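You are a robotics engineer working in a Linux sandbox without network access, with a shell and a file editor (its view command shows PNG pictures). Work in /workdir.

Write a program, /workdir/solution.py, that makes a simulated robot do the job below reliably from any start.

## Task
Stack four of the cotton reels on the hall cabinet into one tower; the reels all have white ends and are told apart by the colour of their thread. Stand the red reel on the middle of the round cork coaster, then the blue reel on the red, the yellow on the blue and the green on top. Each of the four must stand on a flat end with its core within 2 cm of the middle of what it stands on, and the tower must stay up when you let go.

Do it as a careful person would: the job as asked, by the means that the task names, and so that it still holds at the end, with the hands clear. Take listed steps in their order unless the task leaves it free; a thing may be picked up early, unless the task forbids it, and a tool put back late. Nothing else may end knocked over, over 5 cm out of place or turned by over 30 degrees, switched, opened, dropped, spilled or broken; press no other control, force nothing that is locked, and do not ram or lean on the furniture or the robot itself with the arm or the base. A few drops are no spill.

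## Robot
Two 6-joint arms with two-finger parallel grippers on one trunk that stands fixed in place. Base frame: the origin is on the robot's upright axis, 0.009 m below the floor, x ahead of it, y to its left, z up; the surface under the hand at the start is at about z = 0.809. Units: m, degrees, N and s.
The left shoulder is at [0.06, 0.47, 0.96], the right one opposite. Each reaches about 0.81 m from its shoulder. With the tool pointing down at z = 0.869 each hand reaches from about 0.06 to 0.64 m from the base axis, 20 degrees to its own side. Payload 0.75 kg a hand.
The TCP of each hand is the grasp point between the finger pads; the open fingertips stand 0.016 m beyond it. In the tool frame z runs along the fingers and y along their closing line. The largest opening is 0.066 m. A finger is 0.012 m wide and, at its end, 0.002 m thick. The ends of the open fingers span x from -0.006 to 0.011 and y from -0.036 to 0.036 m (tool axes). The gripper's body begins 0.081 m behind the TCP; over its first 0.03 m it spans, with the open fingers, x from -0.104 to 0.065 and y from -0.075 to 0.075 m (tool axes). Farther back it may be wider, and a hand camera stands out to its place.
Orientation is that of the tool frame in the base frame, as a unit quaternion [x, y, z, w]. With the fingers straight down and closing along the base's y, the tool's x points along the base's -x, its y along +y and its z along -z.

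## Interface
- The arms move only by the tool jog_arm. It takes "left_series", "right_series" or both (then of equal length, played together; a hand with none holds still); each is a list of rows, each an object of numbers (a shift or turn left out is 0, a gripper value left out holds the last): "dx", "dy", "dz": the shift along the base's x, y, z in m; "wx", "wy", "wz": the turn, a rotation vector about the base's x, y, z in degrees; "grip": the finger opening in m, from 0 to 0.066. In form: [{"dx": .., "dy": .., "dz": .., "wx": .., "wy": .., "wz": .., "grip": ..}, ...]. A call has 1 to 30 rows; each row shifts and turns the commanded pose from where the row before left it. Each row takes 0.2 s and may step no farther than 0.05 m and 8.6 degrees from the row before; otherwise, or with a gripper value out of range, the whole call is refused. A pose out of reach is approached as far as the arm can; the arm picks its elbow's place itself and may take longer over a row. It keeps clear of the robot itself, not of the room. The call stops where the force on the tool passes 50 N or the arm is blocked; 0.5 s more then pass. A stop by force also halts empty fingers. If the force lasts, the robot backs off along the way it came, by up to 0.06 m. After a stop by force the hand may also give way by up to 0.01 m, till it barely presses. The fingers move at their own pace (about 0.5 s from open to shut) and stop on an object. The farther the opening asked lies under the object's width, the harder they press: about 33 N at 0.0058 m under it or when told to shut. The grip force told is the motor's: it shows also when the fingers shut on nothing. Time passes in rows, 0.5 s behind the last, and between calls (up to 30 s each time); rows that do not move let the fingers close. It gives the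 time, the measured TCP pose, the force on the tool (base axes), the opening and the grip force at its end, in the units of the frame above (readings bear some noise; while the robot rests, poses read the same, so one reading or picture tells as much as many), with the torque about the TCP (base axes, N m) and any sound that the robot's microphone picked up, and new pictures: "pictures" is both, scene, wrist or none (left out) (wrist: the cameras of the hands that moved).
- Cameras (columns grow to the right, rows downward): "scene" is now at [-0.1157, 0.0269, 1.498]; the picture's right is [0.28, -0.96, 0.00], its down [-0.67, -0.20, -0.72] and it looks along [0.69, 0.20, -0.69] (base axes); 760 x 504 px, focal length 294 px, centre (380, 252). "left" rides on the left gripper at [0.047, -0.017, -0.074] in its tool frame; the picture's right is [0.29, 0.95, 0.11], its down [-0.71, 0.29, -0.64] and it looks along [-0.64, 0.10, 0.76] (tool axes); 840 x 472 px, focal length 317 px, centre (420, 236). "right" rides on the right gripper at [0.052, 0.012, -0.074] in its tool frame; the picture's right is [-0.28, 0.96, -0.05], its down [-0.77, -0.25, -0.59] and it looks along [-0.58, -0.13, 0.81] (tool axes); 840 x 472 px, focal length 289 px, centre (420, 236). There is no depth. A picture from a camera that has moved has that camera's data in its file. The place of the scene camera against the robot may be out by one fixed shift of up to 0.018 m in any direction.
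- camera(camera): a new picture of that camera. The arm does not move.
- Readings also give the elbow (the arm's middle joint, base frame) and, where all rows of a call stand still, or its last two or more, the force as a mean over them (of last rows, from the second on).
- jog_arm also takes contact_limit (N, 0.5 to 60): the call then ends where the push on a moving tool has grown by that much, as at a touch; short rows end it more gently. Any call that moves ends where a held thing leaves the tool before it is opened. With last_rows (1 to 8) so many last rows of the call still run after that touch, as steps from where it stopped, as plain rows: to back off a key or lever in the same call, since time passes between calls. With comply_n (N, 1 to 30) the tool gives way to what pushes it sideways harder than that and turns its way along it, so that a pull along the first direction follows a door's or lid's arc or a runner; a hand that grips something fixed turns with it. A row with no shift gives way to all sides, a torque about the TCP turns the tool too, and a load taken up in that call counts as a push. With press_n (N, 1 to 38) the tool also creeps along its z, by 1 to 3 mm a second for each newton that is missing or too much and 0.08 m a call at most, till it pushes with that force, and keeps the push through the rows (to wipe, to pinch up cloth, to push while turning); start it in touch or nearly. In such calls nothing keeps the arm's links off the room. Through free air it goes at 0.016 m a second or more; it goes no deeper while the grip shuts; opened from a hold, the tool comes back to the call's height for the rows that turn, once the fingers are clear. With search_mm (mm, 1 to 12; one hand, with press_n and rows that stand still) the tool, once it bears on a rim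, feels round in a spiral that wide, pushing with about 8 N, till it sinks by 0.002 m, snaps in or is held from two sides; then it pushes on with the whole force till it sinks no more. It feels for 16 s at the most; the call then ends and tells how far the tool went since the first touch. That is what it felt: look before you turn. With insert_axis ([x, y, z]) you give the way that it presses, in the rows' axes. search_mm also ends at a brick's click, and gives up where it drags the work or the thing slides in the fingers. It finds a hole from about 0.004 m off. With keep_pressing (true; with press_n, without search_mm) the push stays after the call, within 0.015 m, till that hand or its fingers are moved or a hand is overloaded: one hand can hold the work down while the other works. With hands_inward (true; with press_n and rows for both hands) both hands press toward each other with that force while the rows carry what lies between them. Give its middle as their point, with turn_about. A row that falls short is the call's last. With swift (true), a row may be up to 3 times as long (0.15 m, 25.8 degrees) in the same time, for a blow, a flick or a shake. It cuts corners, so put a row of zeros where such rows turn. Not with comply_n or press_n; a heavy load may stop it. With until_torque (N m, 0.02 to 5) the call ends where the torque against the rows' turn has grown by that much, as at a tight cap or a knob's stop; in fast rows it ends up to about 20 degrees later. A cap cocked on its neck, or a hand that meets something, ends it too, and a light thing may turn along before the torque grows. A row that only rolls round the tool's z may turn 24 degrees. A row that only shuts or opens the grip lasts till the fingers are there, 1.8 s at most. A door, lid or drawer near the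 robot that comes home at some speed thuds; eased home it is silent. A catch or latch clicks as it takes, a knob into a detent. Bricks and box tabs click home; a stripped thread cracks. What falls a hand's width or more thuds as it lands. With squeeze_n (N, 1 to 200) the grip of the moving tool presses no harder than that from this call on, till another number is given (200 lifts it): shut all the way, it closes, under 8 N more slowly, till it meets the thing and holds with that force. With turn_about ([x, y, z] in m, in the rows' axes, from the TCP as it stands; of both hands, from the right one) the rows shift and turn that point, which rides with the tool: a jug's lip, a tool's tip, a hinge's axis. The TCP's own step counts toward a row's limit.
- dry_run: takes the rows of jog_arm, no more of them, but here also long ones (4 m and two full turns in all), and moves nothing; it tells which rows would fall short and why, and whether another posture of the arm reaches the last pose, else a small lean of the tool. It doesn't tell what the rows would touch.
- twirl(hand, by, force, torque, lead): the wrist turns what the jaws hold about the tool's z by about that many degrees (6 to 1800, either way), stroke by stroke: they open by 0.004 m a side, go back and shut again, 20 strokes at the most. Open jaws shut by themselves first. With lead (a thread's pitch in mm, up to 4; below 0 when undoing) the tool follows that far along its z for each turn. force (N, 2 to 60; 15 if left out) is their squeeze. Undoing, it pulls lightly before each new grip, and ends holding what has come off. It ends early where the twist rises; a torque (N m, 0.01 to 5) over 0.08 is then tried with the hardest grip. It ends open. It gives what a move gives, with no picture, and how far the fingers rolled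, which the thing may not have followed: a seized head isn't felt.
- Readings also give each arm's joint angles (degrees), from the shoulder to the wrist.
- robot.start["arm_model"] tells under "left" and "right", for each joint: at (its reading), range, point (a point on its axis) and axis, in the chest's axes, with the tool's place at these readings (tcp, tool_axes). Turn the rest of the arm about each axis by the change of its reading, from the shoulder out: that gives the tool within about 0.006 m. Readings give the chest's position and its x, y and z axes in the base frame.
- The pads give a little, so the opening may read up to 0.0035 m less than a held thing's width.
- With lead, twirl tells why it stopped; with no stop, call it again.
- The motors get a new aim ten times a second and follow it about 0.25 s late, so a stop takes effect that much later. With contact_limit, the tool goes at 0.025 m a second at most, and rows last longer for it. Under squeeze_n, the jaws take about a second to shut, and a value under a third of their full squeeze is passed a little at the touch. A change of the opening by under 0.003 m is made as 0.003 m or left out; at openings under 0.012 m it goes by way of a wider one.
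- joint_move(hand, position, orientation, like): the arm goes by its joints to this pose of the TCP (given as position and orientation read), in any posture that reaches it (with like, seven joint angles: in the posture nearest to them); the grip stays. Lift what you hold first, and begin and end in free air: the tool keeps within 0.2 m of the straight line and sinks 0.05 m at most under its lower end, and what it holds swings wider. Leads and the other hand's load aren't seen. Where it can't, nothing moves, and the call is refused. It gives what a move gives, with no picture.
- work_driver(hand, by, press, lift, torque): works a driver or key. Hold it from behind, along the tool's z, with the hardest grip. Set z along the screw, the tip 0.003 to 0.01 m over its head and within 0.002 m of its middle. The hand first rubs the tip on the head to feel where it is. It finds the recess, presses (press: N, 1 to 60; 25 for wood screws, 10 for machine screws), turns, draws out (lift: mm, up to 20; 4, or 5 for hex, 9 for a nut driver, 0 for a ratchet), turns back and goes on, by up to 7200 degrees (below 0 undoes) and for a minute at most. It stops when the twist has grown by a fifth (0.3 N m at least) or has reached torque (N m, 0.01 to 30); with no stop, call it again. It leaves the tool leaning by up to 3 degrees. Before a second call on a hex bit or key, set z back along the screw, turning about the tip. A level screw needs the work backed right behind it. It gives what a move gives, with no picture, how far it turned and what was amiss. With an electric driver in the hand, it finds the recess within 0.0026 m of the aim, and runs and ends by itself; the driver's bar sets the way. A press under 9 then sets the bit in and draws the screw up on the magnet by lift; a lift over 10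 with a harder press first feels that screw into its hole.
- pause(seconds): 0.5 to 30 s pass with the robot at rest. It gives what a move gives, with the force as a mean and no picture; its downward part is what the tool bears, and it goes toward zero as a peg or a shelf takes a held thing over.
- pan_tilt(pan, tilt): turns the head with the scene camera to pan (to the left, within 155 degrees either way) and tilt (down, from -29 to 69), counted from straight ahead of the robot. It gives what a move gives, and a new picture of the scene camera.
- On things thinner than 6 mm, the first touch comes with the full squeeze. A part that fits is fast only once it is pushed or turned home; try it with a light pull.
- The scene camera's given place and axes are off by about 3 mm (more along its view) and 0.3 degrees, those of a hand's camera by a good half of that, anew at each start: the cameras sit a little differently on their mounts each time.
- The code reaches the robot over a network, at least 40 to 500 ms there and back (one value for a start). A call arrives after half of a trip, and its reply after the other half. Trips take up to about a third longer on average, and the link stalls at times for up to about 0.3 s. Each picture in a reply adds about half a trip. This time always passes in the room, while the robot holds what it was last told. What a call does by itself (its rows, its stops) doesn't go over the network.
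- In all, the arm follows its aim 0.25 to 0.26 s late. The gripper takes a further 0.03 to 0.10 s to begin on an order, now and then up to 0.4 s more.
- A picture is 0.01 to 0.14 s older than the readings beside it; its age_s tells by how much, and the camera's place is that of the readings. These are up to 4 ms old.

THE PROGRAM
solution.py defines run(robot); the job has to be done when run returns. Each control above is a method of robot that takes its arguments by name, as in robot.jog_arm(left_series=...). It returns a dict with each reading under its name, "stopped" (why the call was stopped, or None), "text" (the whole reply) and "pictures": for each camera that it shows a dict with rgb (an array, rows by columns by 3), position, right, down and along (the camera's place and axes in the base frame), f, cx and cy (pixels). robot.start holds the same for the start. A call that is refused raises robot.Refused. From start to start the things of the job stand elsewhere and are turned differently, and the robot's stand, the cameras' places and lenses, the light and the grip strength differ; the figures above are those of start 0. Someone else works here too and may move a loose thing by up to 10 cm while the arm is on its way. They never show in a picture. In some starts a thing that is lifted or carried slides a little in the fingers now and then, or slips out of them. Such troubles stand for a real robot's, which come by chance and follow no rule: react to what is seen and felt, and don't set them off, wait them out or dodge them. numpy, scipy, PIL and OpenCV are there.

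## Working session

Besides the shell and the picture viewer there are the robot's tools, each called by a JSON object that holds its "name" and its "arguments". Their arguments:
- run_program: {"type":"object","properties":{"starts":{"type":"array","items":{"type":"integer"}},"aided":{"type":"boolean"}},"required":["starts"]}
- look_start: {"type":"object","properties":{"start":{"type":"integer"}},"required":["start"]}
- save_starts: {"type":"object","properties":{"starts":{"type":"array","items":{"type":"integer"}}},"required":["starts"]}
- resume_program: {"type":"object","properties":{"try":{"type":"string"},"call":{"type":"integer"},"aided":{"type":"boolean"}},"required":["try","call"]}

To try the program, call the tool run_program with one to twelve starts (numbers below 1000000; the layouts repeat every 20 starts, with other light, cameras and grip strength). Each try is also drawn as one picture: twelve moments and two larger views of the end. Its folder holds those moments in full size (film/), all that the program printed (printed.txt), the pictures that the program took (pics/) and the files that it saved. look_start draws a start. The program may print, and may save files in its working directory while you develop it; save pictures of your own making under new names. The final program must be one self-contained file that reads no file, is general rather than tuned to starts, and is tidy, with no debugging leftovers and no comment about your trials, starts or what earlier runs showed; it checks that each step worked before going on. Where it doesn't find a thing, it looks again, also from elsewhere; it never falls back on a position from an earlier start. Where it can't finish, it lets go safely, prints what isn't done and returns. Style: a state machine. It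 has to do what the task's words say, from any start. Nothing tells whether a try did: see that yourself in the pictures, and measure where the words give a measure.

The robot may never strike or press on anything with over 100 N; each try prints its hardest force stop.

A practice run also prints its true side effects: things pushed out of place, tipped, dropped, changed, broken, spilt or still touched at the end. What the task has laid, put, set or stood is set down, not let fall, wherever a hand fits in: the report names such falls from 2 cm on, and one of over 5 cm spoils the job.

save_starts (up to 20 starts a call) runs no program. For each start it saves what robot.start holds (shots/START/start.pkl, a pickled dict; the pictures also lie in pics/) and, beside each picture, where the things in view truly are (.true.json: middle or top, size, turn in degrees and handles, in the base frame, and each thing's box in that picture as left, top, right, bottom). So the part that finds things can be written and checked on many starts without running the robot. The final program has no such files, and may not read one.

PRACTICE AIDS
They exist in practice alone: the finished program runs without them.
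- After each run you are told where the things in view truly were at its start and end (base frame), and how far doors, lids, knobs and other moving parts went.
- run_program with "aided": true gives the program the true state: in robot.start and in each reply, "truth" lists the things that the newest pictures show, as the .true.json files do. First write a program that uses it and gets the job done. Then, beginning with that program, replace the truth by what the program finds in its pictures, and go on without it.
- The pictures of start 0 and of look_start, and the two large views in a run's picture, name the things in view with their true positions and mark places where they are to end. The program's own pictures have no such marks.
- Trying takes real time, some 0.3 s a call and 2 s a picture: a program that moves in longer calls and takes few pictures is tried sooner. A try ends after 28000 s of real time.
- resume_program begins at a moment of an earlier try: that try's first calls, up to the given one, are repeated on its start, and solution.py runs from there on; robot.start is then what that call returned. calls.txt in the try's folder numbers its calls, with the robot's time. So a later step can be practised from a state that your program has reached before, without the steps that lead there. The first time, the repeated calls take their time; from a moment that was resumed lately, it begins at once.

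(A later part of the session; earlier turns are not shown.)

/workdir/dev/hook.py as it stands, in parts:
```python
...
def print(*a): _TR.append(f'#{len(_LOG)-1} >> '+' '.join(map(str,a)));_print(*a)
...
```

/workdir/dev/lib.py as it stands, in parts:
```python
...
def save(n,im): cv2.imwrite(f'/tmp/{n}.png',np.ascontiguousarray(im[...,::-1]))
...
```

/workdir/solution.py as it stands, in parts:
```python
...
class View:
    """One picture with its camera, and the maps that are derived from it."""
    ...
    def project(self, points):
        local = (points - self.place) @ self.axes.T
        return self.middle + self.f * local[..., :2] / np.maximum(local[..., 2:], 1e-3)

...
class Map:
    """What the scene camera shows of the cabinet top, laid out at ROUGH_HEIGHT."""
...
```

View /workdir/dev/final_sheet_wrist.png

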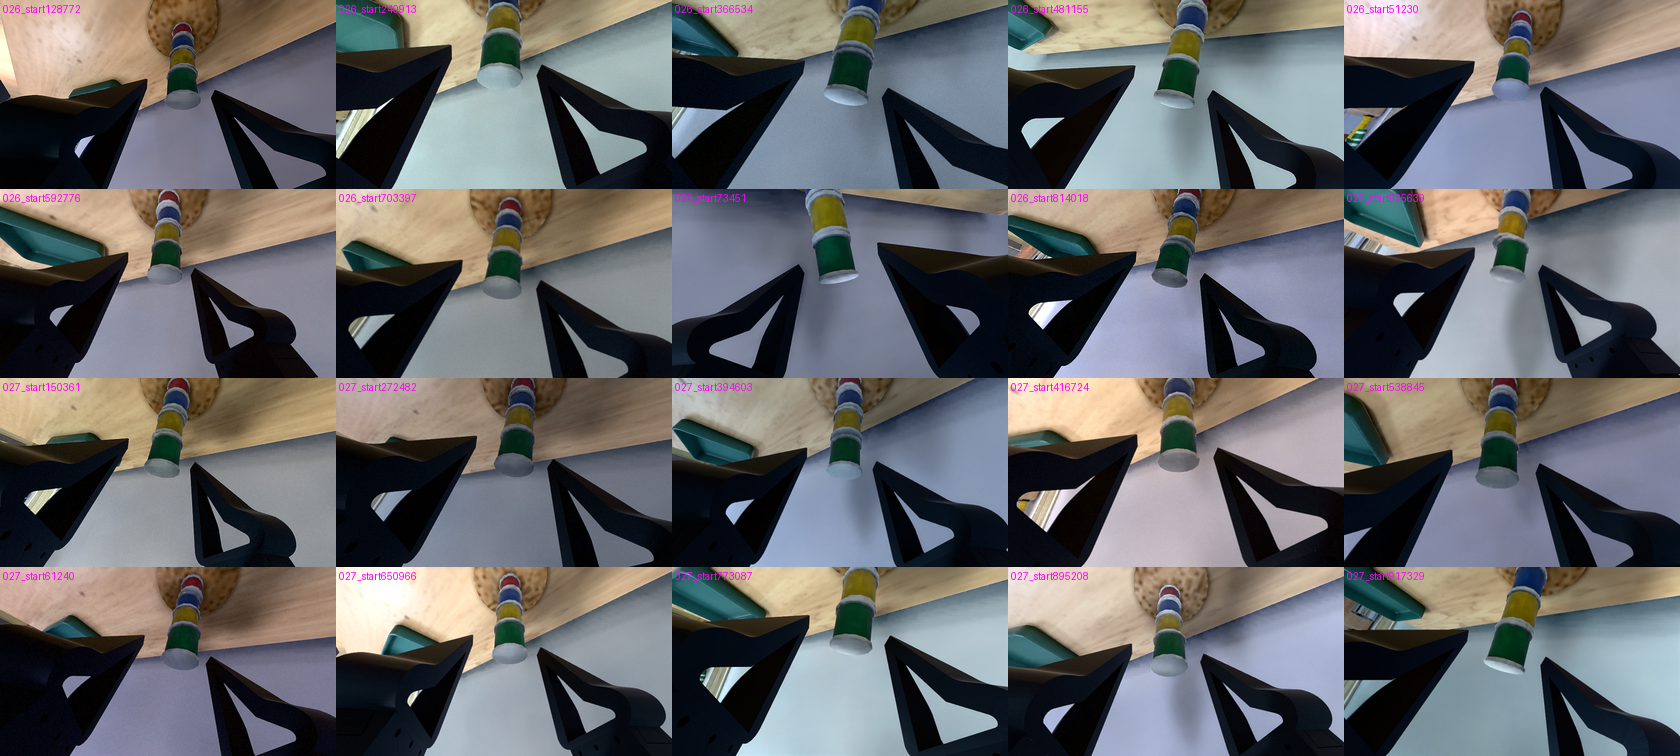

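```bash
cd /workdir && cat > dev/final_sheet2.py <<'EOF'
import glob, os, json, sys
import numpy as np
from PIL import Image, ImageDraw
sys.path.insert(0, '.')
import solution as S
runs = sorted(glob.glob('runs/026_*')) + sorted(glob.glob('runs/027_*'))
W, H = 160, 260
sheet = Image.new('RGB', (10*W, 2*H + 330))
def load(p):
    d = json.load(open(p[:-4] + '.json')); d['rgb'] = np.asarray(Image.open(p).convert('RGB')); return d
for i, r in enumerate(runs):
    p = sorted(glob.glob(r + '/pics/*scene.png'))[-1]
    v = S.View(load(p), far=True); m = S.Map(v, lambda r: True)
    u = v.project(m.coaster + 0.05*S.UP)
    im = Image.open(p).convert('RGB').crop((int(u[0])-20, int(u[1])-32, int(u[0])+20, int(u[1])+33)).resize((W, H), Image.BICUBIC)
    ImageDraw.Draw(im).text((3, 3), os.path.basename(r)[9:], fill=(255, 0, 255))
    sheet.paste(im, ((i % 10)*W, (i//10)*H))
r = 'runs/027_start917329/pics/'
for p in sorted(glob.glob(r + '*scene.png'))[1:]:
    m = S.Map(S.View(load(p), far=True), lambda r: True)
    print(os.path.basename(p), {k: x.centre.round(4).tolist() for k, x in m.loose.items()})
for j, n in enumerate(['106_scene', '115_scene']):
    sheet.paste(Image.open(r + n + '.png').convert('RGB').crop((220, 190, 380, 300)).resize((480, 330), Image.BICUBIC), (j*485, 2*H))
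sheet.paste(Image.open(r + '109_left.png').convert('RGB').resize((587, 330)), (975, 2*H))
sheet.save('dev/final_sheet_scene.png')
EOF
python3 dev/final_sheet2.py; rm -rf __pycache__; md5sum solution.py
```

```text
004_scene.png {'red': [0.328, -0.0994, 0.815], 'blue': [0.4717, -0.0658, 0.815], 'yellow': [0.308, 0.2064, 0.815], 'green': [0.4945, 0.2288, 0.815]}
040_scene.png {'blue': [0.4715, -0.0658, 0.815], 'yellow': [0.3074, 0.2058, 0.815], 'green': [0.494, 0.2273, 0.815]}
073_scene.png {'yellow': [0.3078, 0.2055, 0.815], 'green': [0.494, 0.2273, 0.815]}
106_scene.png {'green': [0.494, 0.2288, 0.815]}
115_scene.png {'green': [0.4942, 0.2287, 0.815]}
147_scene.png {}
b4efa466110dc71e6f8ac36929b041c4  solution.py
```

View /workdir/dev/final_sheet_scene.png

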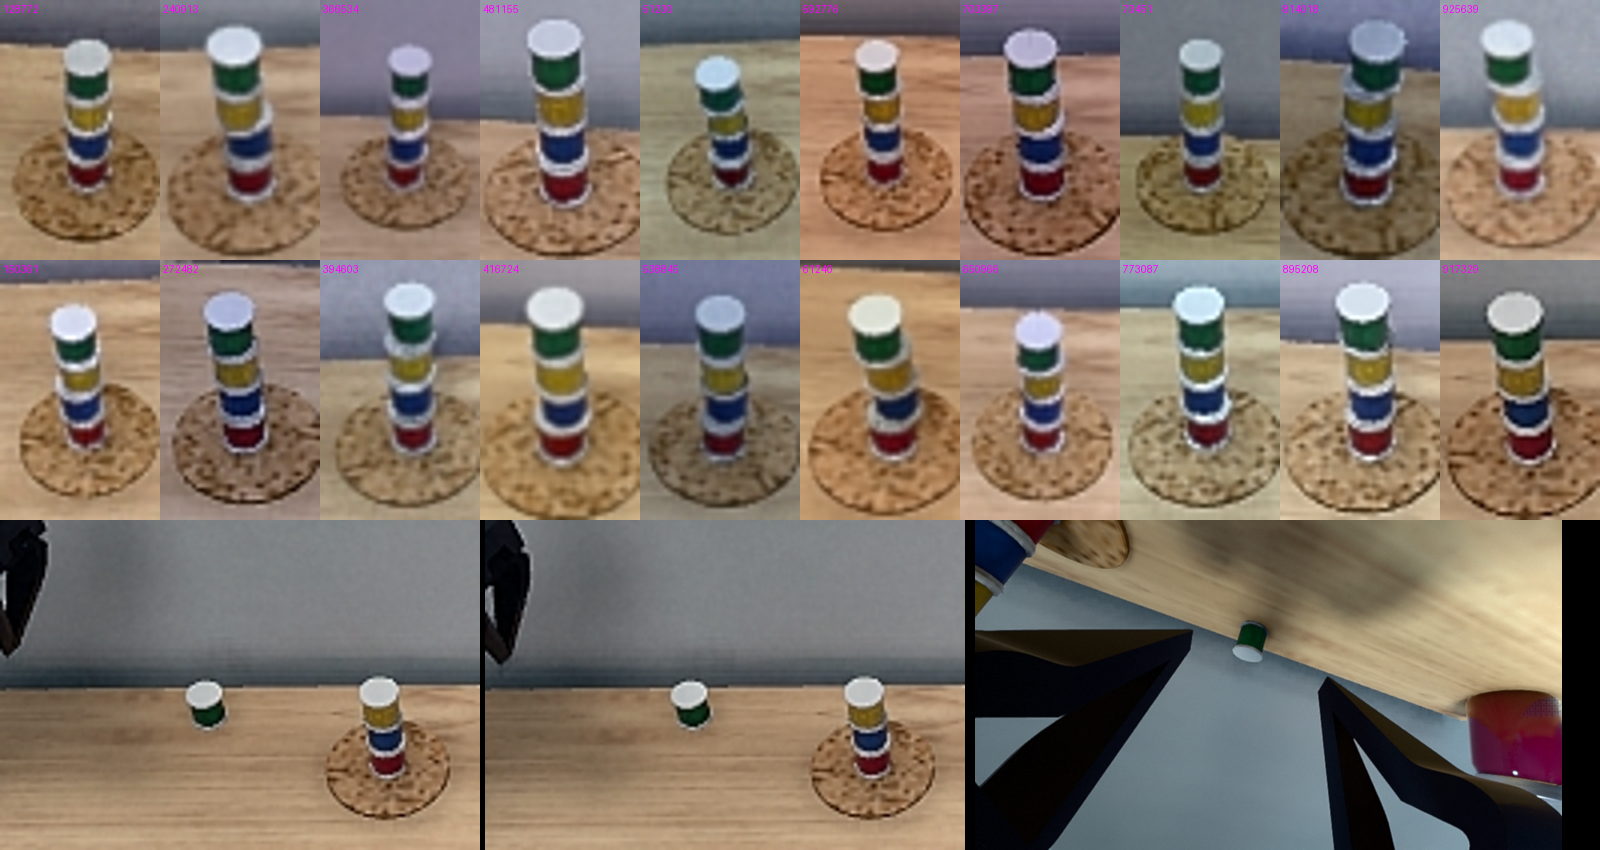

